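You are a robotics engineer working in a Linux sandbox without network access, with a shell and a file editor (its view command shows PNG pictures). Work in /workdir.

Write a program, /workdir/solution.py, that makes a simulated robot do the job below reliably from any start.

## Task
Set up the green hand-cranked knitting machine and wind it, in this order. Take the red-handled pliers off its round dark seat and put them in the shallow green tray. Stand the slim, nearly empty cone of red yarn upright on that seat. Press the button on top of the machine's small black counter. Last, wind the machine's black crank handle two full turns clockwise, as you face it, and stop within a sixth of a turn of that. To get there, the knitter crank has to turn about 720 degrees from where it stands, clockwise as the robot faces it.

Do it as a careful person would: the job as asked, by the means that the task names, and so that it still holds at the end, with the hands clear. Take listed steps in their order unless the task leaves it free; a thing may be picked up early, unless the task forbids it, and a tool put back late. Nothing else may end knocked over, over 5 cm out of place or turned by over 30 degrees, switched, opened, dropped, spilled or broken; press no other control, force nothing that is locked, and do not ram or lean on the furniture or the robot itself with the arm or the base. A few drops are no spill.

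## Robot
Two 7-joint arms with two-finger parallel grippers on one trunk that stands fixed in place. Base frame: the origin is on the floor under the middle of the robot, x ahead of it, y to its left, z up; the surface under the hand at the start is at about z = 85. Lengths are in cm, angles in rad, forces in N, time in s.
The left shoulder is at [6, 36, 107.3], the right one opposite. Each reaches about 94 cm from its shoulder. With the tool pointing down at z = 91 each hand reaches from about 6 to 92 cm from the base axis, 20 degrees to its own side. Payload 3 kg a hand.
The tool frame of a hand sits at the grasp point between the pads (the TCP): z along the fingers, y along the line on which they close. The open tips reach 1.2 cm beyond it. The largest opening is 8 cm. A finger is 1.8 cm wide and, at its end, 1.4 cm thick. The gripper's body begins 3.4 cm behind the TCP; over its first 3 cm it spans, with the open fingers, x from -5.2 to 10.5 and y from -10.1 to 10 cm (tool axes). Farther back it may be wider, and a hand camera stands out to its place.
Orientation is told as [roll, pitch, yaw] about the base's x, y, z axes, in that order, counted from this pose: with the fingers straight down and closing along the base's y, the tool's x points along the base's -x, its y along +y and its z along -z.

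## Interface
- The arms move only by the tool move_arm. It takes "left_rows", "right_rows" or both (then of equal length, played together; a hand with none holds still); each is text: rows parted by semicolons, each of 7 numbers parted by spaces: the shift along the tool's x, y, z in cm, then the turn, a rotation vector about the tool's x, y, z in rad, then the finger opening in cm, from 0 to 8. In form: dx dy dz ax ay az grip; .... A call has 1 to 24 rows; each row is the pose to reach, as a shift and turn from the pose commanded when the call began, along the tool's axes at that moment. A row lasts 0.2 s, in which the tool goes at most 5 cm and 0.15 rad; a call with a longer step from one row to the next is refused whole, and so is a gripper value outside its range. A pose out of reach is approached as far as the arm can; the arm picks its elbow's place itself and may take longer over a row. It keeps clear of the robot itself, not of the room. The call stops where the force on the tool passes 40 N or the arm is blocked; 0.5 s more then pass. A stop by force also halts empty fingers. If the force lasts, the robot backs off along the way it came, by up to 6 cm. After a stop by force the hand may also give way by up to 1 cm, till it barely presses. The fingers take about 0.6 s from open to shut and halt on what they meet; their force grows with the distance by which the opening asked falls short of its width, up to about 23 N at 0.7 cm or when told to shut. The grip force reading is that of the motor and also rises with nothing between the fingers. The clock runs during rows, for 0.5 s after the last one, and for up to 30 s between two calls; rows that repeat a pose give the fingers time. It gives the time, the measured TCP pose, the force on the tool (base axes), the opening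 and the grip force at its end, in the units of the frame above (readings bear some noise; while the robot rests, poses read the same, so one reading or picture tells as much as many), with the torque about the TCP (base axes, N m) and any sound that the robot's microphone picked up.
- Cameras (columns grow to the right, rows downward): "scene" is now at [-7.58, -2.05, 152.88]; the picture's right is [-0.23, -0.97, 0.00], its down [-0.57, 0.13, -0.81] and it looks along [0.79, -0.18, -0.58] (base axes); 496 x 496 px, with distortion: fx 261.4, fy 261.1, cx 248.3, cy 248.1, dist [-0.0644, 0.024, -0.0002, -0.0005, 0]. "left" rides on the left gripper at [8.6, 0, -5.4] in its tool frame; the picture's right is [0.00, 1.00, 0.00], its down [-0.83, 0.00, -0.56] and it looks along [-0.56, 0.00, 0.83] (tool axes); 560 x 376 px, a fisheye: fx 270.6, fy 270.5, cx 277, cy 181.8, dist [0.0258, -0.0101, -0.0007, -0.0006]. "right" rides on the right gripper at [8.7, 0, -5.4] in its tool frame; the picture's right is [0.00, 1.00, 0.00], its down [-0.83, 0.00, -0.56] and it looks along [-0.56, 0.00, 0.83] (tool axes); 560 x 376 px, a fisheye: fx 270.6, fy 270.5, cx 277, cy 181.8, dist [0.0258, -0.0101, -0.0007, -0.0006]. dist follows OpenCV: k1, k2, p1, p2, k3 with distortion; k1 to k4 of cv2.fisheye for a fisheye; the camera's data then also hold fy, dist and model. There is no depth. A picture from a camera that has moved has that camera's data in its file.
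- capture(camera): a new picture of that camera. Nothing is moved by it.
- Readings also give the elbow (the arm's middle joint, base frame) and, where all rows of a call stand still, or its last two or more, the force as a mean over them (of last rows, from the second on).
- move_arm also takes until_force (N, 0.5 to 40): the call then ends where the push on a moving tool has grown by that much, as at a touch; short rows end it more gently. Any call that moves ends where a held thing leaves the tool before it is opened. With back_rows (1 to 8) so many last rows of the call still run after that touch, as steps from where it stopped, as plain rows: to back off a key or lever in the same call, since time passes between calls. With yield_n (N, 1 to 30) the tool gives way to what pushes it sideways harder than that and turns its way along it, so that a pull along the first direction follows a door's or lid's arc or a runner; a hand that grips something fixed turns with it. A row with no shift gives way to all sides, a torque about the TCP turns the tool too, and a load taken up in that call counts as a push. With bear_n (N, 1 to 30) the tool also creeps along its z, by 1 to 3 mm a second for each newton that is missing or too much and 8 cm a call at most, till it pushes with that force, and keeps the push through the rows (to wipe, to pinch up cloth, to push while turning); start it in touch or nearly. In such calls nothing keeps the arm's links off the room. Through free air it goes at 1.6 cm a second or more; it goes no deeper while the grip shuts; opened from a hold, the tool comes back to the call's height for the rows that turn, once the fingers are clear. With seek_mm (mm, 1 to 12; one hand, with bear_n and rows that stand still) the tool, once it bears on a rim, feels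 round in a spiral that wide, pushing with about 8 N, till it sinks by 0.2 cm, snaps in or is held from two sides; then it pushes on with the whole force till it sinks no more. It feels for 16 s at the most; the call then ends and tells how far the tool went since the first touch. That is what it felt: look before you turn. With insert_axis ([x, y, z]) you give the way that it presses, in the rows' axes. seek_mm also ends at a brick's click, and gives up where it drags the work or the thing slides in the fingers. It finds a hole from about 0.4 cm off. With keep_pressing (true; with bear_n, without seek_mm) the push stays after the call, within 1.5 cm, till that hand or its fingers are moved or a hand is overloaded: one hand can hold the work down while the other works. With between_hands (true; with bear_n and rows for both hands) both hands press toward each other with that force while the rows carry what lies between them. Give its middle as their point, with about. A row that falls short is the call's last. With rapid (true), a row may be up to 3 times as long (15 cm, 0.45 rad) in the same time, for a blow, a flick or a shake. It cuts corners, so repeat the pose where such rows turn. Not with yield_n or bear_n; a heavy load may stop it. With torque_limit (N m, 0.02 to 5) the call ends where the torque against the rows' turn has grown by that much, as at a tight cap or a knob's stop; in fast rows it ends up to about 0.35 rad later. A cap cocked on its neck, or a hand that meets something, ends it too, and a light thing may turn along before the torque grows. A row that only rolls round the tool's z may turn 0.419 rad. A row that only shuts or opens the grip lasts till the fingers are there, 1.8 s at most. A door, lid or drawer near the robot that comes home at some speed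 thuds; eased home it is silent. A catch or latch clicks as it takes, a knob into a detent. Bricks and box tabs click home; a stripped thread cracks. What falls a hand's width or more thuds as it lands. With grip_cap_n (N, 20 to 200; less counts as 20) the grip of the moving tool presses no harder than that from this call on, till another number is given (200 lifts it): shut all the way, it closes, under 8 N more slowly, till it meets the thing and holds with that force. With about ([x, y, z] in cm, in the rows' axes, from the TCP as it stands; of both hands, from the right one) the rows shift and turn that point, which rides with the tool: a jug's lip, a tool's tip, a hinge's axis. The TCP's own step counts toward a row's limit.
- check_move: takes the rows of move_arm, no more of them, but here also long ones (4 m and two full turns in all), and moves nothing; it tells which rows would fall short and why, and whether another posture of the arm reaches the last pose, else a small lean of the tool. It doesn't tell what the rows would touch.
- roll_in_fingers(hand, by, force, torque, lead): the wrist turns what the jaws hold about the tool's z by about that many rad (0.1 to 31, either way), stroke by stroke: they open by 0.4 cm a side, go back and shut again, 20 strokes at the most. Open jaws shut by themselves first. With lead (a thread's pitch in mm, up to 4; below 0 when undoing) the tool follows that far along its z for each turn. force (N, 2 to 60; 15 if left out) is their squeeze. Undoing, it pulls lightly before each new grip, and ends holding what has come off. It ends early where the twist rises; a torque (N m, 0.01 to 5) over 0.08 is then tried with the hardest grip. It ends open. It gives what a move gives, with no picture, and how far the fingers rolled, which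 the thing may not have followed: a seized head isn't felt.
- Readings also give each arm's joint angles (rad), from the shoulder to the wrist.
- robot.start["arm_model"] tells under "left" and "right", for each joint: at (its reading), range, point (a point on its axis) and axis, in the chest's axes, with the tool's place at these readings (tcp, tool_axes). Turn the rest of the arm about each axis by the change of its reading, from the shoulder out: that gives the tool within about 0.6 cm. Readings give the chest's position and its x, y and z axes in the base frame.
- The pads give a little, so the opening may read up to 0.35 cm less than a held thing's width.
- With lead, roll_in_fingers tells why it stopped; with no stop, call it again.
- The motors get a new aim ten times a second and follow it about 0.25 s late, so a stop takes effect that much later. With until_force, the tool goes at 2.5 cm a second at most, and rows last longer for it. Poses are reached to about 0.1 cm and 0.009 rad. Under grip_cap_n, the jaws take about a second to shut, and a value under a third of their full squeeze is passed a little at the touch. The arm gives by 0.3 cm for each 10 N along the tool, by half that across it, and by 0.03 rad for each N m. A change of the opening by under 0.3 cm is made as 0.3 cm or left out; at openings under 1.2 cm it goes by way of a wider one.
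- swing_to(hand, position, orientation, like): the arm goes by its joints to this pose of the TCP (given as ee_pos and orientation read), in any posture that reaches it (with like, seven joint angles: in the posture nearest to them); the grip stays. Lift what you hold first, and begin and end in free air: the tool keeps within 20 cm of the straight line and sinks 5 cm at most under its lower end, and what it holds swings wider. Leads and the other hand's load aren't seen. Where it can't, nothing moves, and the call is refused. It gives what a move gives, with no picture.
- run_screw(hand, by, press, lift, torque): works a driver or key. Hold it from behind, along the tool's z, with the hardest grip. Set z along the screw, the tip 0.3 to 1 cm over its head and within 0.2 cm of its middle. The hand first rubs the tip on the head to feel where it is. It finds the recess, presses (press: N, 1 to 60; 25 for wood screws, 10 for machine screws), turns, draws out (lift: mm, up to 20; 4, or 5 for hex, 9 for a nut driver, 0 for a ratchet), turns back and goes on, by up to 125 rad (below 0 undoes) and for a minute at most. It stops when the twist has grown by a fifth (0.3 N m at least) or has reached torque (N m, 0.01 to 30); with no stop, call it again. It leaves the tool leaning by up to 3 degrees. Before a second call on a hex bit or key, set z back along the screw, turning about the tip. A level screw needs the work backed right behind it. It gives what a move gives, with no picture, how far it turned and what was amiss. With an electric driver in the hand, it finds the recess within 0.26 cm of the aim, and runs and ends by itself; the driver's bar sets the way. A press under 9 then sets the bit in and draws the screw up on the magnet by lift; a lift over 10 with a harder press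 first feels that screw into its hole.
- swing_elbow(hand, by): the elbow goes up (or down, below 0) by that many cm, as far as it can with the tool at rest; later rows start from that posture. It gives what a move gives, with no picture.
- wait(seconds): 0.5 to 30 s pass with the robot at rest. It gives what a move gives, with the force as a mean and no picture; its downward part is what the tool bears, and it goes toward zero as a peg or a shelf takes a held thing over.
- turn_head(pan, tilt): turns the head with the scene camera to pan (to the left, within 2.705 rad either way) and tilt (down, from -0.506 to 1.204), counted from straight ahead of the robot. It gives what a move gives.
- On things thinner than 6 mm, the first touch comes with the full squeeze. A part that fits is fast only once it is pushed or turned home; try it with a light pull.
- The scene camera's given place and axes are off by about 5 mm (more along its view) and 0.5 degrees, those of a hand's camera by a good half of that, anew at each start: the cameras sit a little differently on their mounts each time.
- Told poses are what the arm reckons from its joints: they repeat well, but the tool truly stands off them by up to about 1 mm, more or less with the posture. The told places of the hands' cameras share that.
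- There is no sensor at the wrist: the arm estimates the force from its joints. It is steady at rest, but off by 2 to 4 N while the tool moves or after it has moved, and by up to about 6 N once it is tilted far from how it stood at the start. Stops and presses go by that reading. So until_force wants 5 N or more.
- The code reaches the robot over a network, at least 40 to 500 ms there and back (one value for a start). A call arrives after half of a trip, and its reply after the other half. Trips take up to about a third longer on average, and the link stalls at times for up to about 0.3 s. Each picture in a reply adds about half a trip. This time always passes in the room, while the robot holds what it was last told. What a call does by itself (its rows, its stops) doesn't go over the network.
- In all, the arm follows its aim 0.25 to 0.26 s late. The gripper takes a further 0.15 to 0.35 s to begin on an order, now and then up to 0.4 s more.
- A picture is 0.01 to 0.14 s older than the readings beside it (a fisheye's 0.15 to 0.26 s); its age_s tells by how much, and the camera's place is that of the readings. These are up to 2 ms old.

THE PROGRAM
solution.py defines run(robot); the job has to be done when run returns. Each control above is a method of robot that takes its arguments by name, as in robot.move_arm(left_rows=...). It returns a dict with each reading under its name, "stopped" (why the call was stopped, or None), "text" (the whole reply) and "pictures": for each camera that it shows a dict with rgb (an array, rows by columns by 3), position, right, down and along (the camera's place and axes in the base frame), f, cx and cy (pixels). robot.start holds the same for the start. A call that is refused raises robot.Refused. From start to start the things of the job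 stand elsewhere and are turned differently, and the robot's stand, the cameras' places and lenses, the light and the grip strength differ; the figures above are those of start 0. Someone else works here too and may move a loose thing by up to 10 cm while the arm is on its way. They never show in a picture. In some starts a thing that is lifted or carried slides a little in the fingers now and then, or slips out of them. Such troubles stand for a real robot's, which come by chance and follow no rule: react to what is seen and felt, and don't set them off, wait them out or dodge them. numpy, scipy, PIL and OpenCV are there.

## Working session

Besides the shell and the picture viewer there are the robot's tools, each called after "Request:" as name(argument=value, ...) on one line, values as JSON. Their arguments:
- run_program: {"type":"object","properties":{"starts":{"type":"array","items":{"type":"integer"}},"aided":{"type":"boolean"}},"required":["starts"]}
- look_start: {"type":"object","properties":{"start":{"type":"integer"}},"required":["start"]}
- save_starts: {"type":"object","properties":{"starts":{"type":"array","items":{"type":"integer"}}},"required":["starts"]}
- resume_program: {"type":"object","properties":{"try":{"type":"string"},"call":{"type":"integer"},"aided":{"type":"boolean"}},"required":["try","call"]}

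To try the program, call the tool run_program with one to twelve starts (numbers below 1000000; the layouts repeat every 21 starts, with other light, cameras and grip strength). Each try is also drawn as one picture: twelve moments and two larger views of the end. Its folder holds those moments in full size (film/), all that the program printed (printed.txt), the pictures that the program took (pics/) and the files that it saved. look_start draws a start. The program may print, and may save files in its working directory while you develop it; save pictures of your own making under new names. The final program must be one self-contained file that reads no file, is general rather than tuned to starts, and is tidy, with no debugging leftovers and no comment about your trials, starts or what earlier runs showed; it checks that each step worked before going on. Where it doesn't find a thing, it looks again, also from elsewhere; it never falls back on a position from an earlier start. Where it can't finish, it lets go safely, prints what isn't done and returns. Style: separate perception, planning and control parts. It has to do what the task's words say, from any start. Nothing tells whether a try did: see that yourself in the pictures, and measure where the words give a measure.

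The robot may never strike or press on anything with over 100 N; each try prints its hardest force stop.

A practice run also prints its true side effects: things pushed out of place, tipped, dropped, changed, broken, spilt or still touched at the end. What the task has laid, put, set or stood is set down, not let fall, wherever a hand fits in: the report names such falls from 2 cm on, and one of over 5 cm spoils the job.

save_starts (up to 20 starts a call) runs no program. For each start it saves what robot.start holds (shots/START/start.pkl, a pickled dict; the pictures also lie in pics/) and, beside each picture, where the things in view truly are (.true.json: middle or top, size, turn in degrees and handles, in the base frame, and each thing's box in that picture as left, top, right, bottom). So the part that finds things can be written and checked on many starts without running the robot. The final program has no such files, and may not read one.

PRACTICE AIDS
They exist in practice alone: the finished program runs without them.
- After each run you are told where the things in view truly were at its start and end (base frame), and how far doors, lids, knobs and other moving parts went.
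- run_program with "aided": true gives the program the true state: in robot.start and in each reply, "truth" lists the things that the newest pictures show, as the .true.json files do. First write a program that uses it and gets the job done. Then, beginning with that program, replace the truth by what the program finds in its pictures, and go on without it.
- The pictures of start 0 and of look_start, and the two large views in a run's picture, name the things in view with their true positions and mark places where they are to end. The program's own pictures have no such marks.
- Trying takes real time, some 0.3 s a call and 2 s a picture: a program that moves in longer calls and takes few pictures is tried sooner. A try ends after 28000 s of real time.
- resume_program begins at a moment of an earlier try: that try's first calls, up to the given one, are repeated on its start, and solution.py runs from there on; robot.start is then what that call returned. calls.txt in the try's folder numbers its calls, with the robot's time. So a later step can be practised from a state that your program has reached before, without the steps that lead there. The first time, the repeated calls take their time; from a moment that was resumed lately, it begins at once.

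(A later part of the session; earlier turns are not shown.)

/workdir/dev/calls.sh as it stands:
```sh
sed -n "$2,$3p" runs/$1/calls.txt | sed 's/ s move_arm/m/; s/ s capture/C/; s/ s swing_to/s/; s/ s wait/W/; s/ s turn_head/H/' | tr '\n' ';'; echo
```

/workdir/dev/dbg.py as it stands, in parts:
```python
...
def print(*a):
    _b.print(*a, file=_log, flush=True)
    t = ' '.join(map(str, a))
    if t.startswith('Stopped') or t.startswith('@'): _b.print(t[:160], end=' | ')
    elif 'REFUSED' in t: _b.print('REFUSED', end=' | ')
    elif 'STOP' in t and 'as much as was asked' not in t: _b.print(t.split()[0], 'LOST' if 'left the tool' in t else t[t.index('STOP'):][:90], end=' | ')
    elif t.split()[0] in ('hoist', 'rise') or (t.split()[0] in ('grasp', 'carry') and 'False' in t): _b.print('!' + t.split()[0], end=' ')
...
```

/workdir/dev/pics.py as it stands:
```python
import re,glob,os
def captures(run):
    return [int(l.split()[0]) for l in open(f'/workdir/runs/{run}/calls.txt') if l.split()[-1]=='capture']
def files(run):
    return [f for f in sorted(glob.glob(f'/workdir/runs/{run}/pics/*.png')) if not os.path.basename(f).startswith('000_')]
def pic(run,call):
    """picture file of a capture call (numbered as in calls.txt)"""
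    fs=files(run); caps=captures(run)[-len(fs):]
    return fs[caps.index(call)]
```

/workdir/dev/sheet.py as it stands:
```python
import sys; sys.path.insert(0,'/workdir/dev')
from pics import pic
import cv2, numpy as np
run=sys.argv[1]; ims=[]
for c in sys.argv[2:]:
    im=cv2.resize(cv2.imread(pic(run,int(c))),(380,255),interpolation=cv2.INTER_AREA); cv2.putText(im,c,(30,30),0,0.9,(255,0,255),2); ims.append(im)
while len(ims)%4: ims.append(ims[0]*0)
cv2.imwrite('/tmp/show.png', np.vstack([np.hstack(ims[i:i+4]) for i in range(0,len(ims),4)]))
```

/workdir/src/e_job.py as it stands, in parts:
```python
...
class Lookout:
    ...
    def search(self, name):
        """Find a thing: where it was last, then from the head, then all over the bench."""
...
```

```bash
cd /workdir && grep -n -v "swing_to" runs/049_start151/log.txt | cut -c1-200 | sed -n 20,215p
```

```text
40:spot pliers True [ 76.94 -13.47  87.9 ] rpy [ 0.  0. 76.] spread 0.00
41:   #28 move_arm r n=5 t=51.2 p=[76.99, -13.32, 92.49] o=[0.005, 0.0, 1.32] F=[-0.9, -0.7, 0.7] gap=8.01/0.1
42:   #29 capture right
43:spot pliers True [ 76.95 -13.39  87.9 ] rpy [ 0.  0. 76.] spread 0.00
44:   #30 move_arm r n=11 t=54.2 p=[77.05, -13.2, 88.56] o=[-0.002, 0.0, 1.329] F=[-2.1, -0.4, 0.7] gap=8.01/0.0
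45:   #31 move_arm r n=11 t=57.2 p=[77.06, -13.2, 88.57] o=[-0.002, 0.0, 1.329] F=[-2.3, 0.2, 0.3] gap=4.83/13.0
46:   #32 move_arm r n=2 t=58.8 p=[77.06, -13.2, 88.57] o=[-0.002, 0.0, 1.329] F=[-2.4, 0.3, 0.3] gap=4.83/22.1
47:grasp right pliers  -> True (0.1s)
48:   #33 move_arm r n=3 t=60.1 p=[77.02, -13.2, 91.5] o=[-0.002, -0.002, 1.329] F=[-1.5, 1.0, -3.2] gap=4.83/21.8
49:   #34 move_arm r n=22 t=63.7 p=[48.18, -8.67, 91.6] o=[0.002, 0.003, 1.365] F=[-0.1, 0.6, -0.6] gap=0.0/0.1 STOP stopped in row 15 (right hand): the held thing left the tool; the commanded pose is
50:carry right pliers  -> False (0.1s)
51:   #35 wait r n=1 t=64.9 p=[48.19, -8.67, 91.6] o=[0.004, 0.003, 1.365] F=[-0.1, 0.9, 0.0] gap=0.0/17.9
52:   #36 move_arm r n=6 t=66.7 p=[48.19, -8.71, 103.6] o=[0.004, 0.003, 1.365] F=[-1.8, 0.2, -1.8] gap=0.0/18.3
53:   #37 move_arm r n=2 t=68.3 p=[48.19, -8.66, 103.6] o=[0.004, 0.003, 1.365] F=[-1.3, -0.1, -1.5] gap=8.01/0.1
54:let_go right pliers  -> None (0.0s)
55:   #38 capture right
56:      true pliers [51.9, -10.3, 85.8] 80.0 1
57:spot pliers False [51.12 -9.87 85.8 ] rpy [ 0.  0. 80.] spread 0.00
59:   #40 capture right
60:spot tray True [34.44 -7.33 85.  ] rpy [ 0.  0. 52.] 
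61:search tray -> None (0.5s)
63:   #42 capture right
64:spot pliers True [ 51.25 -10.19  85.8 ] rpy [ 0.  0. 80.] spread 0.00
65:search pliers -> None (1.2s)
66:best_plan  1 -> ('right', array([ 0.87,  0.04, -0.35,  2.27,  0.02,  0.84, -0.89]), ['grip [0.2 0.  0.6] op 8.0 w 4.9']) (1.6s)
68:   #44 move_arm r n=1 t=78.5 p=[51.27, -10.07, 98.48] o=[0.0, 0.002, 1.396] F=[-1.1, 1.7, -0.9] gap=8.01/0.0
69:   #45 capture right
70:spot pliers True [51.12 -9.92 85.8 ] rpy [ 0.  0. 80.] spread 0.00
71:   #46 move_arm r n=5 t=80.3 p=[51.15, -9.66, 90.32] o=[0.003, -0.003, 1.388] F=[-1.7, 0.6, 0.1] gap=8.01/0.1
72:   #47 capture right
73:      true pliers [51.8, -4.8, 85.8] 111.0 1
74:spot pliers False [51.05 -4.64 85.8 ] rpy [  0.   0. 111.] spread 0.00
75:grasp right pliers  -> False (0.7s)
76:   #48 move_arm r n=6 t=82.9 p=[51.17, -9.72, 102.33] o=[0.003, -0.003, 1.388] F=[-1.3, 0.9, -2.7] gap=8.01/0.1
77:let_go right pliers  -> None (0.0s)
78:   #49 capture right
79:spot pliers True [51.14 -4.95 85.8 ] rpy [  0.   0. 111.] spread 0.00
81:   #51 capture right
82:spot tray True [34.44 -7.33 85.  ] rpy [ 0.  0. 51.] 
83:search tray -> None (0.6s)
84:best_plan  2 -> ('right', array([ 0.57,  0.09, -0.  ,  2.19,  0.  ,  0.86, -1.37]), ['grip [-2.   0.   0.6] op 8.0 w 5.2']) (1.6s)
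85:best_plan  2 -> ('right', array([ 0.81,  0.14, -0.13,  2.13,  0.02,  0.87, -0.65]), ['grip [4.8 0.  0.6] op 8.0 w 2.4', 'list']) (6.2s)
87:   #53 move_arm r n=1 t=96.8 p=[49.49, -0.49, 98.48] o=[-0.005, 0.0, 1.316] F=[-1.7, 0.8, -1.2] gap=8.01/0.0
88:   #54 capture right
89:spot pliers True [51.13 -4.75 85.8 ] rpy [  0.   0. 111.] spread 0.00
90:   #55 move_arm r n=5 t=98.7 p=[49.34, -0.27, 90.33] o=[-0.002, -0.005, 1.318] F=[-2.0, 0.8, -0.6] gap=8.01/0.1
91:   #56 capture right
92:spot pliers True [51.13 -4.95 85.8 ] rpy [  0.   0. 111.] spread 0.01
93:   #57 move_arm r n=11 t=101.7 p=[49.4, -0.46, 86.42] o=[0.007, -0.002, 1.318] F=[-1.3, -0.6, 0.9] gap=8.01/0.0
94:   #58 move_arm r n=18 t=105.1 p=[49.45, -0.48, 86.47] o=[0.004, 0.003, 1.321] F=[-2.0, 1.2, -1.8] gap=3.33/0.2 STOP stopped in row 14 (right hand): the held thing left the tool; the commanded pose
95:   #59 move_arm r n=2 t=106.5 p=[49.47, -0.48, 86.47] o=[0.002, 0.003, 1.323] F=[0.5, 1.2, -2.7] gap=2.37/23.1
96:grasp right pliers  -> True (0.2s)
97:   #60 move_arm r n=8 t=108.8 p=[54.17, 4.67, 86.45] o=[0.004, 0.003, 1.32] F=[-3.7, -1.5, -1.1] gap=2.37/23.2
98:   #61 move_arm r n=2 t=110.4 p=[54.17, 4.67, 86.45] o=[0.004, 0.003, 1.32] F=[-2.0, -0.7, -2.0] gap=6.18/0.0
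99:   #62 move_arm r n=6 t=112.2 p=[54.2, 4.66, 98.5] o=[0.002, 0.002, 1.32] F=[-1.0, 0.2, -1.5] gap=6.18/0.1
100:   #63 move_arm r n=2 t=113.6 p=[54.2, 4.66, 98.47] o=[0.002, 0.002, 1.32] F=[-1.7, 0.3, -2.4] gap=7.98/0.0
101:let_go right pliers  -> None (0.0s)
102:   #64 capture right
103:      true pliers [54.1, -0.4, 85.8] 80.0 1
104:spot pliers False [53.4   0.03 85.8 ] rpy [ 0.  0. 80.] spread 0.00
106:   #66 capture right
107:spot tray True [34.44 -7.33 85.  ] rpy [ 0.  0. 51.] 
108:search tray -> None (0.5s)
110:   #68 capture right
111:spot pliers False [53.4  -0.17 85.8 ] rpy [ 0.  0. 80.] spread 0.00
114:   #71 capture right
115:spot pliers True [53.42 -0.1  85.8 ] rpy [ 0.  0. 80.] spread 0.00
116:search pliers -> None (1.6s)
117:best_plan  3 -> ('right', array([ 0.76,  0.24, -0.11,  1.99,  0.03,  0.91, -0.77]), ['grip [0.2 0.  0.6] op 8.0 w 4.9']) (1.5s)
119:   #73 move_arm r n=1 t=127.6 p=[53.38, 0.1, 98.44] o=[-0.002, -0.002, 1.396] F=[-0.3, 1.4, 0.2] gap=7.98/0.2
120:   #74 capture right
121:spot pliers True [53.32  0.05 85.8 ] rpy [ 0.  0. 80.] spread 0.00
122:   #75 move_arm r n=5 t=129.5 p=[53.36, 0.22, 90.39] o=[0.0, -0.002, 1.395] F=[-1.2, 0.2, -0.4] gap=7.98/0.0
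123:   #76 capture right
124:spot pliers True [53.29  0.12 85.8 ] rpy [ 0.  0. 80.] spread 0.00
125:   #77 move_arm r n=11 t=132.5 p=[53.35, 0.3, 86.4] o=[0.0, -0.002, 1.395] F=[-2.0, 0.1, 0.0] gap=7.98/0.1
126:   #78 move_arm r n=11 t=135.8 p=[53.33, 0.34, 86.39] o=[-0.002, -0.002, 1.395] F=[-2.0, -0.6, -1.7] gap=4.86/12.4
127:   #79 move_arm r n=2 t=137.0 p=[53.33, 0.33, 86.39] o=[-0.002, -0.002, 1.395] F=[-1.9, -0.8, -1.6] gap=4.83/22.6
128:grasp right pliers  -> True (0.2s)
129:   #80 move_arm r n=4 t=138.6 p=[53.37, 0.37, 91.58] o=[0.005, 0.007, 1.395] F=[-3.1, 0.2, -5.4] gap=4.83/22.3
130:   #81 move_arm r n=11 t=140.3 p=[42.66, -3.31, 91.58] o=[-0.003, -0.007, 1.375] F=[-1.2, 1.3, -1.3] gap=2.01/0.0 STOP stopped in row 7 (right hand): the held thing left the tool; the commanded po
131:carry right pliers  -> False (0.2s)
132:   #82 wait r n=1 t=141.5 p=[42.68, -3.3, 91.55] o=[0.0, -0.005, 1.376] F=[-2.3, -0.4, -1.1] gap=0.0/16.3
133:   #83 move_arm r n=6 t=143.4 p=[42.64, -3.34, 103.56] o=[0.0, -0.005, 1.376] F=[-1.5, 1.8, -0.7] gap=0.0/16.4
134:   #84 move_arm r n=2 t=145.2 p=[42.63, -3.35, 103.56] o=[0.0, -0.005, 1.376] F=[-2.1, 1.9, -1.1] gap=8.01/0.0
135:let_go right pliers  -> None (0.0s)
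136:   #85 capture right
137:      true pliers [48.1, -2.2, 86.6] 88.0 55
138:      true passed sample tray [34.3, -7.6, 86.7] 51.0 0
139:spot pliers False [47.3  -2.5  87.29] rpy [69.  0. 91.] spread 0.55
141:   #87 capture right
142:spot tray True [34.34 -7.52 85.  ] rpy [ 0.  0. 51.] 
143:search tray -> None (0.6s)
145:   #89 capture right
146:spot pliers True [47.43 -2.03 87.37] rpy [56. 10. 89.] spread 0.11
147:search pliers -> None (2.0s)
148:best_plan  4 -> ('left', array([ 0.02,  0.13,  0.77,  2.11, -0.05,  0.9 , -0.77]), ['grip [-2.95  2.39  0.15] op 4.6 w 1.4']) (2.3s)
153:   #94 move_arm l n=1 t=163.8 p=[46.08, -4.11, 101.94] o=[-0.001, -0.063, -1.585] F=[-1.6, 1.4, 0.5] gap=8.01/0.1
154:   #95 capture left
155:spot pliers True [47.37 -2.48 87.37] rpy [56. 10. 90.] spread 0.14
156:   #96 move_arm l n=5 t=165.7 p=[45.99, -4.88, 93.98] o=[0.005, -0.07, -1.585] F=[-1.6, 0.5, 1.1] gap=8.01/0.1
157:   #97 capture left
158:spot pliers True [47.3  -2.71 87.37] rpy [56. 10. 91.] spread 0.12
159:   #98 move_arm l n=2 t=167.3 p=[46.02, -4.9, 93.99] o=[0.005, -0.07, -1.585] F=[-0.5, -0.1, -0.9] gap=4.59/0.0
160:   #99 move_arm l n=13 t=170.5 p=[45.98, -5.25, 89.9] o=[0.004, -0.061, -1.557] F=[0.3, 1.3, 0.3] gap=4.59/0.0
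161:   #100 move_arm l n=11 t=173.6 p=[46.0, -5.25, 89.94] o=[0.003, -0.059, -1.559] F=[-0.2, 1.0, -0.6] gap=1.38/10.2
162:   #101 move_arm l n=2 t=174.8 p=[46.03, -5.25, 89.94] o=[-0.003, -0.059, -1.558] F=[0.7, 0.9, -0.2] gap=1.38/22.7
163:grasp left pliers  -> True (0.1s)
164:   #102 move_arm l n=10 t=177.6 p=[45.99, -5.26, 104.52] o=[-0.005, -0.061, -1.558] F=[-0.3, 1.6, -2.6] gap=1.38/22.8
165:   #103 move_arm l n=10 t=180.2 p=[30.63, -8.34, 103.22] o=[0.0, 0.103, -2.253] F=[0.8, 0.8, -0.1] gap=1.38/23.2
166:   #104 capture left
167:      true pliers [35.5, -6.5, 99.2] 69.0 55
168:      true passed sample tray [34.2, -7.6, 86.7] 51.0 0
169:tray_unmoved  -> True (0.0s)
170:   #105 move_arm l n=16 t=186.6 p=[30.67, -8.26, 90.2] o=[0.002, 0.119, -2.26] F=[-0.9, 1.1, 1.6] gap=1.38/22.7 STOP stopped in row 15 (left hand): the force on the tool changed by as much as was 
171:   #106 move_arm l n=24 t=187.7 p=[30.66, -8.27, 90.2] o=[0.002, 0.119, -2.26] F=[-0.6, 0.3, 1.3] gap=1.38/23.0 STOP stopped in row 3 (left hand): the force on the tool changed by as much as was a
172:land_pliers left   -> True (0.1s)
173:carry left pliers  -> True (0.2s)
174:   #107 move_arm l n=2 t=189.1 p=[30.67, -8.24, 90.2] o=[0.002, 0.107, -2.26] F=[-1.0, 1.7, 1.2] gap=2.88/0.6
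175:   #108 move_arm l n=6 t=190.9 p=[30.2, -8.8, 102.12] o=[0.002, 0.107, -2.262] F=[-1.2, 1.3, -0.3] gap=2.88/0.1
176:   #109 move_arm l n=2 t=192.8 p=[30.2, -8.8, 102.12] o=[0.002, 0.107, -2.26] F=[-1.4, 1.3, 0.1] gap=7.98/0.0
177:let_go left pliers  -> None (0.0s)
178:   #110 capture left
179:      true pliers [33.5, -5.6, 87.6] 50.0 11
180:      true passed sample tray [32.3, -7.7, 86.7] 43.0 0
181:spot pliers False [32.95 -4.99 86.2 ] rpy [ 0.  0. 50.] spread 0.01
183:   #112 capture left
184:spot tray True [32.38 -7.98 85.  ] rpy [ 0.  0. 43.] 
185:search tray -> None (0.4s)
187:   #114 capture left
188:spot pliers True [32.86 -5.29 88.45] rpy [-12. -14.  49.] spread 0.00
189:search pliers -> None (1.0s)
190:best_plan  5 -> ('right', array([-0.17, -0.51,  0.95,  2.51,  0.53,  1.1 , -0.47]), ['grip [ 0.42 -0.05  1.38] op 8.0 w 4.9']) (2.2s)
195:   #119 move_arm r n=1 t=208.8 p=[33.48, -5.23, 101.53] o=[0.075, 0.061, 0.88] F=[-0.9, 0.6, -2.9] gap=8.01/0.1
196:   #120 capture right
197:spot pliers True [32.89 -5.22 88.45] rpy [-12. -14.  49.] spread 0.00
198:   #121 move_arm r n=4 t=210.6 p=[33.14, -5.25, 93.58] o=[0.068, 0.061, 0.871] F=[-2.4, 1.2, -1.0] gap=8.01/0.0
199:   #122 capture right
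200:spot pliers True [32.92 -5.02 88.45] rpy [-12. -14.  49.] spread 0.02
201:   #123 move_arm r n=13 t=214.0 p=[32.99, -5.01, 89.52] o=[0.068, 0.061, 0.871] F=[-0.9, 0.3, -0.8] gap=8.01/0.0
202:   #124 move_arm r n=11 t=216.9 p=[32.97, -4.99, 89.52] o=[0.063, 0.067, 0.871] F=[0.0, 1.5, 0.5] gap=4.5/0.1
203:   #125 move_arm r n=2 t=218.5 p=[33.14, -4.95, 89.76] o=[0.061, 0.063, 0.871] F=[-2.3, -0.8, 7.4] gap=0.0/18.3
204:grasp right pliers  -> False (0.1s)
205:   #126 move_arm r n=6 t=220.3 p=[33.64, -4.97, 101.5] o=[0.07, 0.066, 0.871] F=[-1.7, 0.6, -2.8] gap=0.0/17.3
206:   #127 move_arm r n=2 t=222.2 p=[33.63, -4.96, 101.5] o=[0.07, 0.066, 0.871] F=[-1.7, 0.3, -1.6] gap=8.01/0.0
207:let_go right pliers  -> None (0.0s)
208:   #128 capture right
209:      true pliers [32.2, -4.4, 87.6] 55.0 11
210:      true passed sample tray [31.2, -6.7, 86.7] 47.0 0
211:spot pliers False [32.04 -3.05 86.2 ] rpy [ 0.  0. 56.] spread 0.01
213:   #130 capture right
214:spot tray True [31.44 -6.67 85.  ] rpy [ 0.  0. 47.] 
215:search tray -> None (0.4s)
217:   #132 capture right
218:spot pliers True [31.66 -3.75 86.94] rpy [  0. -10.  54.] spread 0.00
219:search pliers -> None (1.0s)
220:best_plan  6 -> ('right', array([-0.18, -0.51,  1.02,  2.56,  0.46,  1.06, -0.47]), ['grip [-2.78 -1.99  0.23] op 2.7 w 1.4']) (2.8s)
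222:   #134 move_arm r n=1 t=232.2 p=[32.12, -6.49, 98.61] o=[-0.002, 0.133, 0.946] F=[-0.2, 0.7, 0.2] gap=8.01/0.1
223:   #135 capture right
224:spot pliers True [31.85 -3.42 86.94] rpy [  0. -10.  54.] spread 0.02
225:   #136 move_arm r n=4 t=233.8 p=[31.97, -6.62, 90.68] o=[0.005, 0.138, 0.948] F=[-2.5, 0.7, -0.7] gap=8.01/0.1
226:   #137 capture right
227:spot pliers True [31.82 -3.41 86.94] rpy [  0. -10.  54.] spread 0.02
228:   #138 move_arm r n=2 t=235.8 p=[31.94, -6.6, 90.63] o=[0.005, 0.136, 0.948] F=[-0.3, -0.7, -1.7] gap=2.67/0.1
229:   #139 move_arm r n=12 t=238.9 p=[31.88, -6.82, 86.95] o=[-0.002, 0.133, 0.946] F=[-0.3, 0.5, 0.8] gap=2.67/0.0 STOP stopped in row 12 (right hand): the force on the tool changed by as much as wa
230:   #140 move_arm r n=5 t=240.5 p=[31.88, -6.83, 86.94] o=[-0.004, 0.135, 0.948] F=[-0.8, 0.7, 0.2] gap=1.53/6.7
231:   #141 move_arm r n=2 t=241.5 p=[31.87, -6.82, 86.95] o=[-0.005, 0.135, 0.95] F=[-0.8, 0.6, 0.6] gap=1.35/22.4
232:grasp right pliers  -> True (0.2s)
233:   #142 move_arm r n=12 t=244.9 p=[31.89, -6.85, 103.97] o=[-0.005, 0.134, 0.948] F=[-0.3, 0.0, -3.8] gap=1.35/23.2
234:   #143 move_arm r n=9 t=247.3 p=[32.28, -9.04, 103.42] o=[0.003, 0.309, 1.285] F=[-2.7, 0.0, -1.2] gap=1.35/22.8
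235:   #144 capture right
236:      true pliers [32.0, -6.5, 103.5] 67.0 5
237:      true passed sample tray [31.3, -6.6, 86.7] 45.0 0
238:tray_unmoved  -> True (0.0s)
239:   #145 move_arm r n=16 t=254.3 p=[32.16, -9.1, 87.65] o=[0.002, 0.316, 1.291] F=[-1.1, 0.9, -3.3] gap=1.35/22.4
240:   #146 move_arm r n=12 t=256.3 p=[32.25, -9.11, 86.85] o=[0.002, 0.316, 1.291] F=[-0.6, 0.3, -3.3] gap=1.35/23.3 STOP stopped in row 7 (right hand): the force on the tool passed its limit at 40 N
241:   #147 move_arm r n=8 t=257.3 p=[32.22, -9.1, 86.88] o=[0.002, 0.316, 1.291] F=[-1.0, -0.3, -3.2] gap=1.35/23.0 STOP stopped in row 2 (right hand): the force on the tool changed by as much as was
242:land_pliers right   -> True (0.1s)
243:carry right pliers  -> True (0.3s)
244:   #148 move_arm r n=2 t=258.5 p=[32.21, -9.07, 86.84] o=[0.002, 0.316, 1.291] F=[-0.4, -0.6, -2.2] gap=2.64/0.0
245:   #149 move_arm r n=6 t=260.4 p=[32.76, -7.27, 98.63] o=[0.001, 0.314, 1.291] F=[-0.9, -0.5, -2.7] gap=2.64/0.0
246:   #150 move_arm r n=2 t=262.2 p=[32.76, -7.29, 98.61] o=[0.001, 0.314, 1.291] F=[-1.8, 0.1, -2.1] gap=7.98/0.0
247:let_go right pliers  -> None (0.0s)
248:   #151 capture right
249:      true pliers [32.0, -6.6, 86.2] 67.0 1
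250:      true passed sample tray [31.4, -6.5, 86.7] 45.0 0
251:spot pliers True [30.51 -5.49 86.2 ] rpy [ 0.  0. 55.] spread 0.44
252:tray_unmoved  -> True (0.0s)
253:best_plan  0 -> ('right', array([-0.29, -0.09,  0.74,  2.41, -0.8 ,  2.  , -0.59]), ['grip [ 0.   0.  12.4] op 8.0 w 5.7']) (1.3s)
256:   #154 move_arm r n=1 t=267.5 p=[38.16, -38.38, 108.45] o=[-0.012, 1.447, 1.168] F=[-4.7, -0.1, 0.4] gap=7.98/0.1
257:   #155 capture right
258:spot cone True mid [ 34.4  -47.53  93.7 ] tilt 0 to 0 
259:   #156 move_arm r n=5 t=269.3 p=[36.78, -41.52, 99.71] o=[0.012, 1.459, 1.19] F=[-2.6, -0.9, 2.6] gap=7.98/0.0
260:   #157 capture right
261:spot cone True mid [ 34.4  -47.39  93.76] tilt 1 to 72 
262:   #158 move_arm r n=17 t=273.6 p=[34.49, -47.3, 97.49] o=[-0.009, 1.468, 1.169] F=[-2.1, 1.8, -0.3] gap=7.98/0.0
```

```bash
cd /workdir && grep -H "passed its limit" runs/*/log.txt | sed 's/o=\[[^]]*\]//; s/the force on the tool passed its limit//' | cut -c1-330 | tail -50
```

```text
runs/009_start18/log.txt:   #55 move_arm l n=13 t=94.1 p=[76.51, -0.61, 101.8]  F=[2.5, -0.7, -0.8] gap=4.83/28.5 STOP stopped in row 10 (left hand):  at 40 N (the readings are from after the stop); the commanded pose is now the measured one
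runs/011_start39/log.txt:   #124 move_arm l n=14 t=182.3 p=[70.83, 3.04, 88.89]  F=[-0.9, 0.8, 2.2] gap=7.96/0.1 STOP stopped in row 14 (left hand):  at 40 N (the readings are from after the stop); the commanded pose is now the measured one
runs/013_start57/log.txt:   #88 move_arm l n=7 t=157.7 p=[62.54, 5.84, 102.39]  F=[1.6, -4.4, -3.8] gap=8.0/0.1 STOP stopped in row 5 (left hand):  at 40 N (the readings are from after the stop); the commanded pose is now the measured one
runs/031_start16/log.txt:   #57 move_arm l n=2 t=97.0 p=[52.51, 25.9, 86.82]  F=[-1.1, 0.4, 0.4] gap=6.39/0.0 STOP stopped in row 1 (left hand):  at 40 N (the readings are from after the stop); the commanded pose is now the measured one
runs/049_start151/log.txt:   #146 move_arm r n=12 t=256.3 p=[32.25, -9.11, 86.85]  F=[-0.6, 0.3, -3.3] gap=1.35/23.3 STOP stopped in row 7 (right hand):  at 40 N (the readings are from after the stop); the commanded pose is now the measured one
```

```bash
cd /workdir && cat > dev/slips.py <<'E'
import glob,re,numpy as np
np.set_printoptions(precision=1,suppress=True)
for f in sorted(glob.glob('runs/*/log.txt')):
    L=open(f).read().split('\n'); tray=None; pl=None; holding=False; pend=None
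    for i,l in enumerate(L):
        if 'true passed sample tray' in l:
            m=re.search(r'\[(.*)\] (\S+) (\S+)',l); tray=(np.array(eval(m[1])),float(m[2]))
        if 'true pliers' in l:
            m=re.search(r'\[(.*)\] (\S+) (\S+)',l); new=(np.array(eval(m[1])),float(m[2]) if m[2]!='None' else 0,float(m[3]) if m[3]!='None' else 0)
            if pend and tray is not None:
                a=np.radians(tray[1]); R=np.array([[np.cos(a),np.sin(a)],[-np.sin(a),np.cos(a)]])
                print(f[5:-8],pend[0],'hand',R@(pend[1][:2]-tray[0][:2]),f'z{pend[1][2]-85:.1f}','w',pend[2],'-> pl',R@(new[0][:2]-tray[0][:2]),f'z{new[0][2]-85:.1f}',f'yaw{(new[1]-tray[1]+90)%180-90:.0f} dyaw{(new[1]-np.degrees(pend[3])+90)%180-90:.0f}','tilt',new[2],'FLIP' if (new[2]>120)!=(pl[2]>120) else '')
            elif pl is not None and (new[2]>120)!=(pl[2]>120): print(f[5:-8],'line',i,'OTHER FLIP',pl,new)
            pend=None; pl=new
        if l.startswith('grasp') and 'pliers' in l and 'True' in l: holding=True; w=re.search(r'gap=([\d.]+)',L[i-1]); w=w and w[1]
        if l.startswith('let_go'): holding=False
        if holding and 'left the tool' in l:
            pend=(l.split()[0],np.array(eval(re.search(r'p=(\[.*?\])',l)[1])),w,eval(re.search(r' o=(\[.*?\])',l)[1])[2])
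E
python dev/slips.py
```

```text
009_start26 #27 hand [-20.  -5.] z12.8 w 4.88 -> pl [-20.9  -6.8] z0.8 yaw-19 dyaw-6 tilt 1.0 
009_start3 #35 hand [-5.9  5.7] z8.7 w 4.79 -> pl [-9.   7.7] z0.8 yaw1 dyaw9 tilt 1.0 
009_start31 #20 hand [ 6.3 43.4] z9.0 w 4.86 -> pl [ 6.5 41.3] z2.9 yaw28 dyaw14 tilt 1.0 
009_start32 #21 hand [12.8  3.8] z9.3 w 4.73 -> pl [15.9  3.7] z1.2 yaw57 dyaw16 tilt 26.0 
010_start11 #152 hand [6.6 0.2] z25.1 w 2.41 -> pl [-3.7 -5.9] z3.3 yaw37 dyaw37 tilt 148.0 FLIP
010_start14 #117 hand [14.3  6. ] z8.0 w 4.88 -> pl [13.5  6.2] z2.9 yaw29 dyaw-2 tilt 16.0 
010_start14 #152 hand [-0.4 -0.9] z8.4 w 4.92 -> pl [-0.4 -0.6] z1.2 yaw25 dyaw-0 tilt 1.0 
010_start17 line 303 OTHER FLIP (array([46.3, 24.5, 87.7]), -46.0, 29.0) (array([50.3, 25.1, 85.8]), -2.0, 179.0)
010_start5 #90 hand [-1.3 -0.9] z5.0 w 4.66 -> pl [-0.5 -0.8] z1.2 yaw22 dyaw-2 tilt 1.0 
010_start5 #107 hand [-1.2 -0.9] z5.2 w 4.69 -> pl [-0.5 -0.9] z1.2 yaw22 dyaw-1 tilt 1.0 
010_start5 line 484 OTHER FLIP (array([39.2, 21.1, 87.6]), -147.0, 38.0) (array([38.6, 17.9, 85.8]), 171.0, 179.0)
010_start9 line 85 OTHER FLIP (array([35.9, 31. , 86.2]), -104.0, 1.0) (array([40.7, 14.3, 85.8]), -157.0, 179.0)
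010_start9 #72 hand [ -8.7 -14.3] z8.5 w 4.95 -> pl [-10.  -15.5] z0.8 yaw-21 dyaw5 tilt 179.0 
011_start39 #41 hand [-25.9  32.5] z8.6 w 4.92 -> pl [-25.   32.9] z2.9 yaw74 dyaw3 tilt 1.0 
011_start39 #53 hand [-25.7  32.6] z8.8 w 4.88 -> pl [-25.1  33. ] z2.9 yaw73 dyaw-1 tilt 1.0 
011_start39 #65 hand [-26.   32.6] z8.9 w 4.92 -> pl [-25.   32.9] z2.9 yaw78 dyaw5 tilt 1.0 
013_start48 #23 hand [-16.  -33.6] z12.6 w 4.86 -> pl [-17.1 -28.3] z2.9 yaw6 dyaw-11 tilt 179.0 FLIP
013_start48 #35 hand [-10.7 -23. ] z8.6 w 4.85 -> pl [-12.5 -20.1] z2.1 yaw-17 dyaw-15 tilt 17.0 FLIP
015_start48 #24 hand [-10.6 -29.4] z12.6 w 4.88 -> pl [-14.  -30.4] z2.9 yaw4 dyaw-5 tilt 1.0 
015_start51 #24 hand [  8.  -49.8] z9.0 w 4.81 -> pl [  7.7 -48.6] z2.9 yaw24 dyaw2 tilt 1.0 
016_start48 #23 hand [-16.  -33.7] z8.8 w 4.86 -> pl [-16.1 -34.7] z2.9 yaw18 dyaw1 tilt 1.0 
019_start14 #57 hand [13.8  3.6] z8.6 w 4.92 -> pl [13.   5.7] z3.1 yaw-20 dyaw-1 tilt 18.0 
019_start14 #162 hand [  4.  -13.2] z8.8 w 5.28 -> pl [  2.2 -11.7] z0.8 yaw-10 dyaw4 tilt 1.0 
019_start45 #38 hand [-19.6  24. ] z8.7 w 4.77 -> pl [-21.   23.2] z2.9 yaw-29 dyaw-2 tilt 1.0 
019_start45 #52 hand [-14.5  17.7] z8.9 w 4.79 -> pl [-13.2  25.8] z2.5 yaw-59 dyaw-38 tilt 168.0 FLIP
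019_start45 #105 hand [-6.9 12. ] z9.0 w 4.85 -> pl [-6.5 12.3] z3.3 yaw-57 dyaw-1 tilt 172.0 
019_start45 line 396 OTHER FLIP (array([73.7, 48.9, 86.2]), -174.0, 179.0) (array([70.7, 30.4, 85.8]), 135.0, 1.0)
019_start5 #30 hand [-53.2 -12.4] z9.4 w 4.86 -> pl [-52.6 -12.2] z2.9 yaw-69 dyaw-1 tilt 1.0 
019_start5 #44 hand [-12.8  -5.4] z13.2 w 4.9 -> pl [-15.4 -11.6] z2.0 yaw-14 dyaw-19 tilt 157.0 FLIP
019_start5 #129 hand [-15.9  -9.8] z1.6 w 4.45 -> pl [-15.2 -12.8] z2.0 yaw19 dyaw29 tilt 150.0 
019_start9 #56 hand [-3.1 -4.6] z8.5 w 4.75 -> pl [-1.  -3.3] z1.6 yaw9 dyaw11 tilt 24.0 
019_start9 #134 hand [2.6 0.4] z8.6 w 4.75 -> pl [ 2.3 -0.5] z1.2 yaw33 dyaw2 tilt 1.0 
020_start75 #28 hand [  5.9 -43.2] z6.7 w 4.79 -> pl [  7.6 -48.1] z2.9 yaw-59 dyaw-17 tilt 1.0 
026_start110 line 92 OTHER FLIP (array([47.5,  9. , 94.3]), -110.0, 90.0) (array([52.6,  2.6, 85.8]), -37.0, 179.0)
028_start110 #48 hand [-22.1  -5.4] z4.0 w 2.27 -> pl [-16.   -4.5] z2.6 yaw-7 dyaw4 tilt 45.0 
028_start110 #71 hand [-22.3  -5.1] z4.2 w 2.27 -> pl [-15.8  -2.9] z0.8 yaw-1 dyaw8 tilt 1.0 
030_start110 #48 hand [-21.7  -5.2] z3.8 w 2.24 -> pl [-21.6   0. ] z0.8 yaw-49 dyaw-37 tilt 1.0 
031_start16 #38 hand [-22.7 -20.2] z6.7 w 4.9 -> pl [-25.2 -23.3] z2.6 yaw54 dyaw-19 tilt 6.0 
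031_start16 #122 hand [-30.8   0.2] z7.0 w 2.48 -> pl [-25.2   0.1] z0.8 yaw-12 dyaw-4 tilt 1.0 
031_start2 #153 hand [ 12.  -24.1] z4.4 w 2.4 -> pl [ 16.5 -18.5] z0.8 yaw44 dyaw-3 tilt 1.0 
031_start20 #135 hand [ 9.9 12.6] z9.7 w 2.46 -> pl [ 6.6 18.8] z2.6 yaw-26 dyaw-17 tilt 168.0 FLIP
031_start20 #151 hand [ 3.3 -1.1] z12.1 w 5.01 -> pl [ 3.4 -0.6] z2.7 yaw10 dyaw-10 tilt 168.0 
031_start20 #348 hand [1.2 0.8] z6.7 w 4.82 -> pl [0.3 1.3] z1.2 yaw32 dyaw0 tilt 179.0 
031_start6 #24 hand [-16.  -33.3] z6.7 w 4.86 -> pl [-16.  -34.1] z2.9 yaw17 dyaw-1 tilt 1.0 
031_start8 #81 hand [13.   1.3] z9.9 w 2.48 -> pl [7.5 1.1] z3.3 yaw-6 dyaw1 tilt 16.0 
031_start8 #102 hand [4.2 0.3] z12.4 w 1.35 -> pl [6.6 0. ] z3.2 yaw-15 dyaw-7 tilt 15.0 
031_start8 #162 hand [6.8 7.5] z6.8 w 4.82 -> pl [9.2 9.3] z0.8 yaw7 dyaw-3 tilt 1.0 
032_start6 #58 hand [  7.1 -12.1] z4.4 w 2.22 -> pl [  0.5 -12.4] z0.8 yaw0 dyaw16 tilt 179.0 FLIP
033_start13 #299 hand [-3.7 -9. ] z6.9 w 2.32 -> pl [ 2.9 -5.6] z1.2 yaw50 dyaw19 tilt 179.0 FLIP
033_start16 #242 hand [-4.  -7.7] z9.7 w 4.84 -> pl [-4.7 -6. ] z3.1 yaw-8 dyaw-2 tilt 28.0 
033_start20 #40 hand [ 8.7 -4.5] z6.7 w 4.84 -> pl [12.9 -6.6] z3.8 yaw-45 dyaw-8 tilt 10.0 
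033_start6 #92 hand [-2.2 -1.4] z6.7 w 1.33 -> pl [ 0.7 -4. ] z1.2 yaw-6 dyaw5 tilt 1.0 
035_start20 #130 hand [ 1.  -0.8] z6.8 w 4.86 -> pl [ 0.6 -1.6] z1.2 yaw-10 dyaw1 tilt 1.0 
035_start20 #264 hand [10.4 -6.8] z14.4 w 1.55 -> pl [14.4 -7.6] z2.6 yaw38 dyaw41 tilt 20.0 
035_start6 #47 hand [ 1.1 -0.8] z6.7 w 4.82 -> pl [ 0.8 -1.5] z1.2 yaw-26 dyaw0 tilt 1.0 
035_start6 #89 hand [ 0.9 -0.9] z6.7 w 4.82 -> pl [ 0.4 -1.7] z1.2 yaw-27 dyaw0 tilt 1.0 
035_start8 #258 hand [ 0.5 -1.1] z11.2 w 1.39 -> pl [ 1.2 -1.4] z1.2 yaw25 dyaw-1 tilt 1.0 
037_start110 #59 hand [0.6 0.4] z9.7 w 1.33 -> pl [-2.8 -0.5] z2.6 yaw5 dyaw-6 tilt 11.0 
038_start6 #33 hand [-2.4 -5.9] z10.2 w 1.38 -> pl [ 0.5 -4.9] z1.2 yaw-7 dyaw-9 tilt 1.0 
040_start16 #95 hand [0.4 0.9] z6.7 w 4.9 -> pl [0.6 1.6] z1.2 yaw-29 dyaw-1 tilt 1.0 
040_start6 line 381 OTHER FLIP (array([ 28.9,  56.4, 121.6]), -164.0, 76.0) (array([39.9, 38.7, 85.8]), -55.0, 179.0)
040_start8 #24 hand [37.9 15.3] z6.6 w 4.92 -> pl [37.6 14.7] z2.9 yaw-26 dyaw2 tilt 1.0 
043_start129 #51 hand [-18.5  27.8] z7.3 w 4.8 -> pl [-19.2  27.9] z2.9 yaw-47 dyaw-5 tilt 1.0 
043_start3 #46 hand [-14.9  26.3] z10.2 w 1.32 -> pl [-18.7  24.1] z2.9 yaw71 dyaw7 tilt 1.0 
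043_start3 #78 hand [-8.1 19.3] z8.6 w 4.85 -> pl [-8.6 20.1] z2.4 yaw1 dyaw-3 tilt 13.0 
044_start129 #59 hand [ 2.  -0.2] z10.1 w 4.8 -> pl [ 2.  -0.9] z2.6 yaw-7 dyaw-1 tilt 11.0 
044_start129 #78 hand [9.3 0.8] z8.0 w 2.52 -> pl [ 3.7 -1.2] z2.7 yaw-7 dyaw-4 tilt 12.0 
044_start16 #38 hand [-18.1 -15.8] z6.8 w 4.9 -> pl [-17.3 -18.5] z0.8 yaw-88 dyaw-3 tilt 1.0 
044_start18 #40 hand [-23.5  32.6] z6.7 w 4.96 -> pl [-22.8  33. ] z2.9 yaw81 dyaw1 tilt 1.0 
044_start45 #149 hand [6.1 8. ] z10.4 w 0.92 -> pl [1.2 2.8] z4.8 yaw44 dyaw4 tilt 87.0 
045_start3 #51 hand [-11.4  21.8] z7.0 w 4.88 -> pl [-11.9  21.3] z2.6 yaw-53 dyaw-2 tilt 8.0 
045_start3 #64 hand [-11.3  21.8] z6.9 w 4.92 -> pl [-12.2  20.7] z2.6 yaw-48 dyaw5 tilt 7.0 
049_start151 #34 hand [  7.5 -11.5] z6.6 w 4.83 -> pl [  8.5 -15.4] z0.8 yaw28 dyaw2 tilt 1.0 
049_start151 #81 hand [ 8.3 -3.9] z6.6 w 4.83 -> pl [12.5 -7.5] z1.6 yaw36 dyaw9 tilt 55.0 
```

```bash
cd /workdir && bash dev/calls.sh 047_start165 10 130; python dev/sheet.py 047_start165 $(grep capture runs/047_start165/calls.txt | awk '$1>12 && $1<125{print $1}' | head -24)
```

```text
10 16.5s;11 16.7C;12 19.1s;13 22.2s;14 22.4C;15 31.6s;16 32.5m;17 32.6C;18 34.4m;19 34.5C;20 36.5m;21 39.4m;22 42.7m;23 44.7m;24 46.6m;25 46.8C;26 51.4s;27 53.4s;28 55.3s;29 57.2s;30 58.7s;31 60.5s;32 61.5m;33 61.6C;34 63.2m;35 63.4C;36 66.6m;37 70.2m;38 71.5m;39 72.9m;40 74.6m;41 75.9W;42 77.8m;43 79.4m;44 79.6C;45 84.0s;46 86.7s;47 89.3s;48 91.3s;49 93.4s;50 94.2m;51 94.4C;52 96.2m;53 96.4C;54 99.8m;55 103.0m;56 104.3m;57 105.7m;58 107.5m;59 108.7W;60 110.6m;61 112.2m;62 112.4C;63 115.9s;64 116.1C;65 118.2s;66 118.4C;67 125.3s;68 126.2m;69 126.3C;70 128.1m;71 128.3C;72 131.4m;73 131.6C;74 134.8s;75 134.9C;76 137.1s;77 138.8s;78 139.0C;79 146.4s;80 148.5s;81 149.4m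;82 149.5C;83 151.3m;84 151.5C;85 153.1m;86 156.0m;87 159.2m;88 160.7m;89 163.3m;90 166.5m;91 166.7C;92 172.4m;93 173.5m;94 174.9m;95 176.8m;96 178.7m;97 178.8C;98 181.5s;99 181.7C;100 183.4s;101 183.6C;102 185.5s;103 185.7C;104 190.4s;105 191.3m;106 191.5C;107 193.3m;108 193.4C;109 195.0m;110 198.1m;111 200.5m;112 201.8m;113 204.0m;114 206.0m;115 206.2C;116 210.2m;117 212.4m;118 213.6m;119 215.1m;120 217.0m;121 218.4m;122 218.6C;123 222.4s;124 224.4s;125 225.3m;126 225.4C;127 227.2m;128 227.4C;129 231.6m;130 234.0m;
```

View /tmp/show.png

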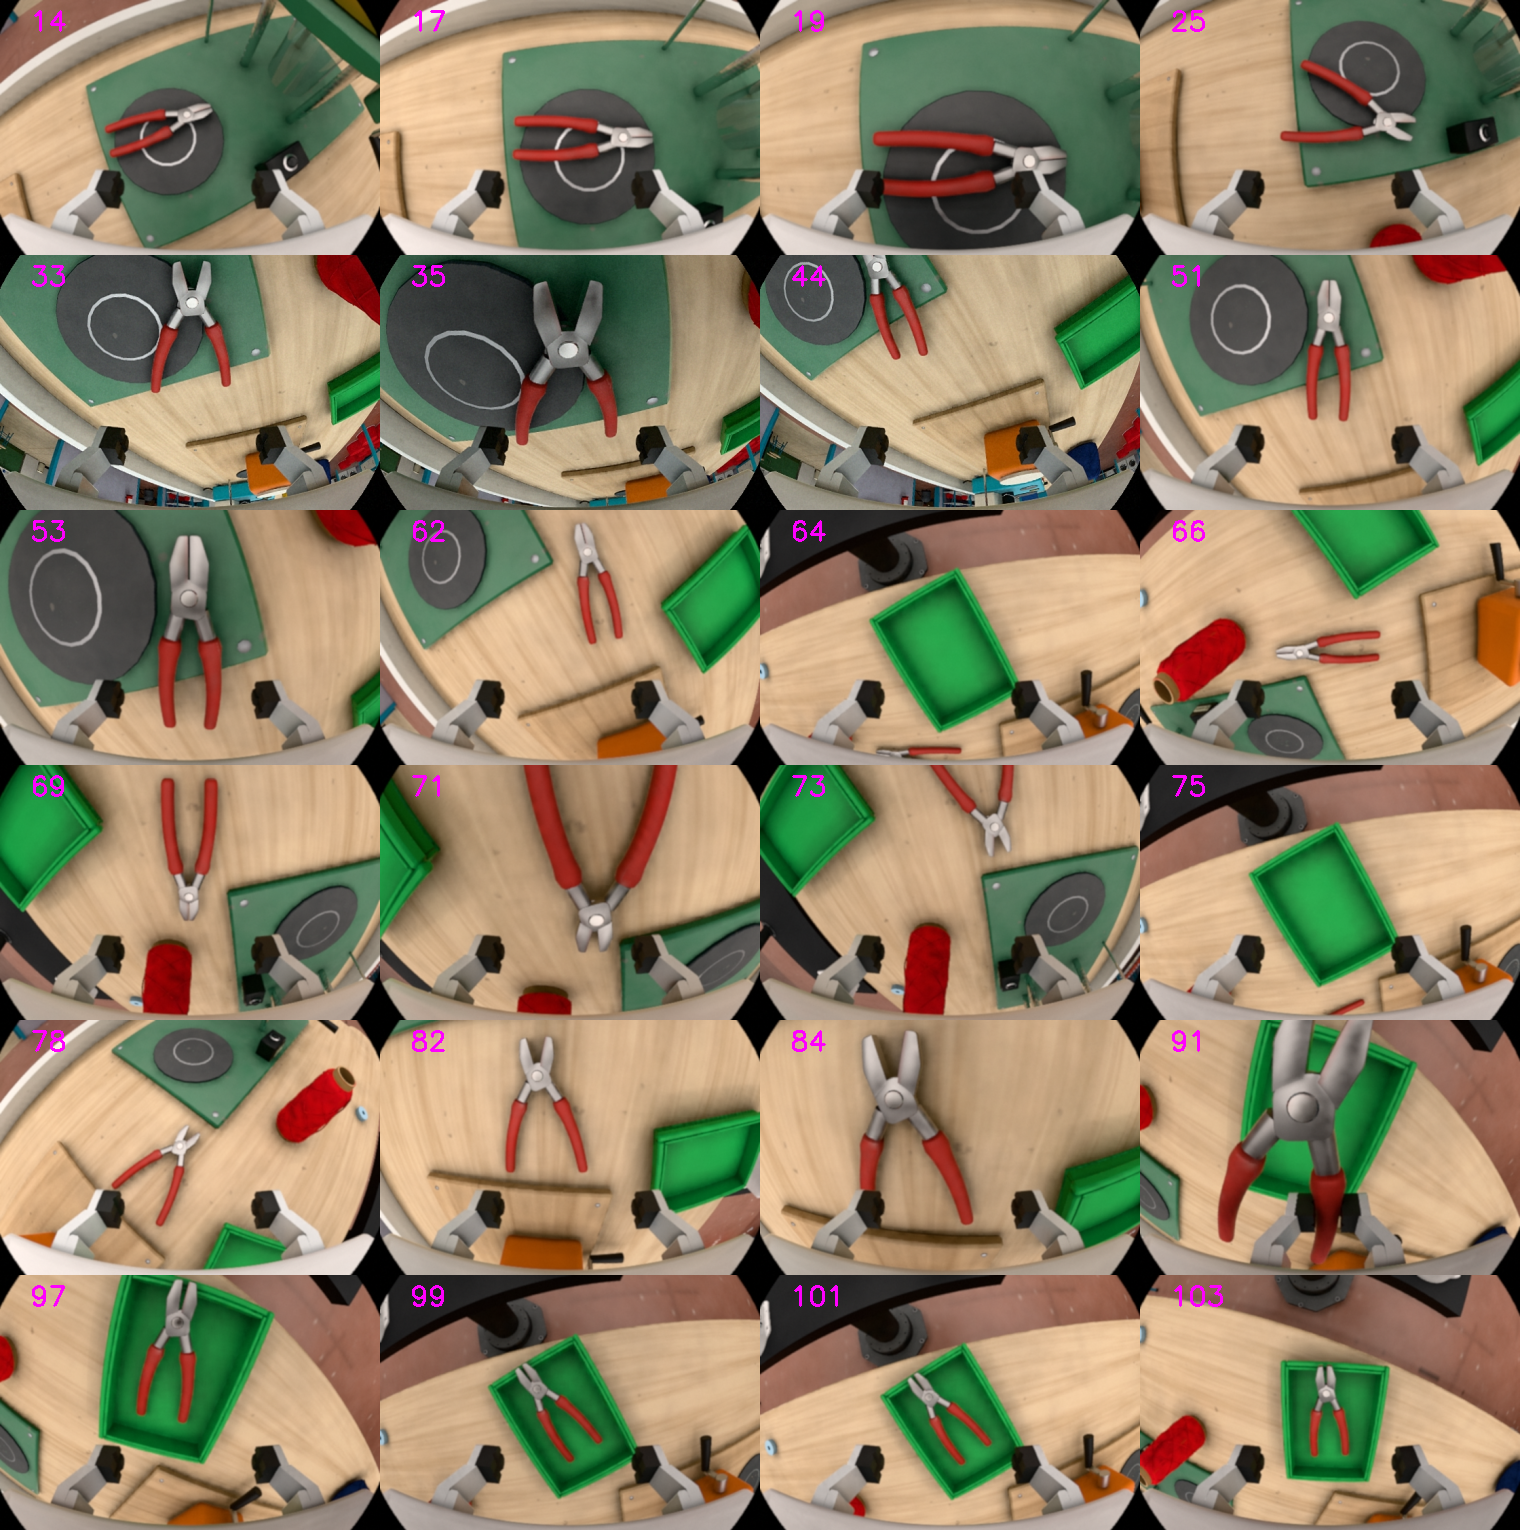

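```bash
cd /workdir && cat > /tmp/z.py <<'E'
import sys; sys.path.insert(0,'/workdir/dev')
from pics import pic
import cv2, numpy as np
s=560/380
o=[]
for c,x,y,r in ((19,1030-760,160,40),(35,568-380,350-255,50),(53,189,598-510,45),(84,893-760,1098-1020,50),(91,1302-1140,1106-1020,65)):
    im=cv2.imread(pic('047_start165',c)); x,y,r=int(x*s),int(y*s),int(r*s)
    o.append(cv2.resize(im[y-r:y+r,x-r:x+r],(300,300),interpolation=cv2.INTER_CUBIC))
o[0]=np.rot90(o[0])
cv2.imwrite('/tmp/show.png',np.hstack(o))
E
python /tmp/z.py
```

```text
(no output)
```

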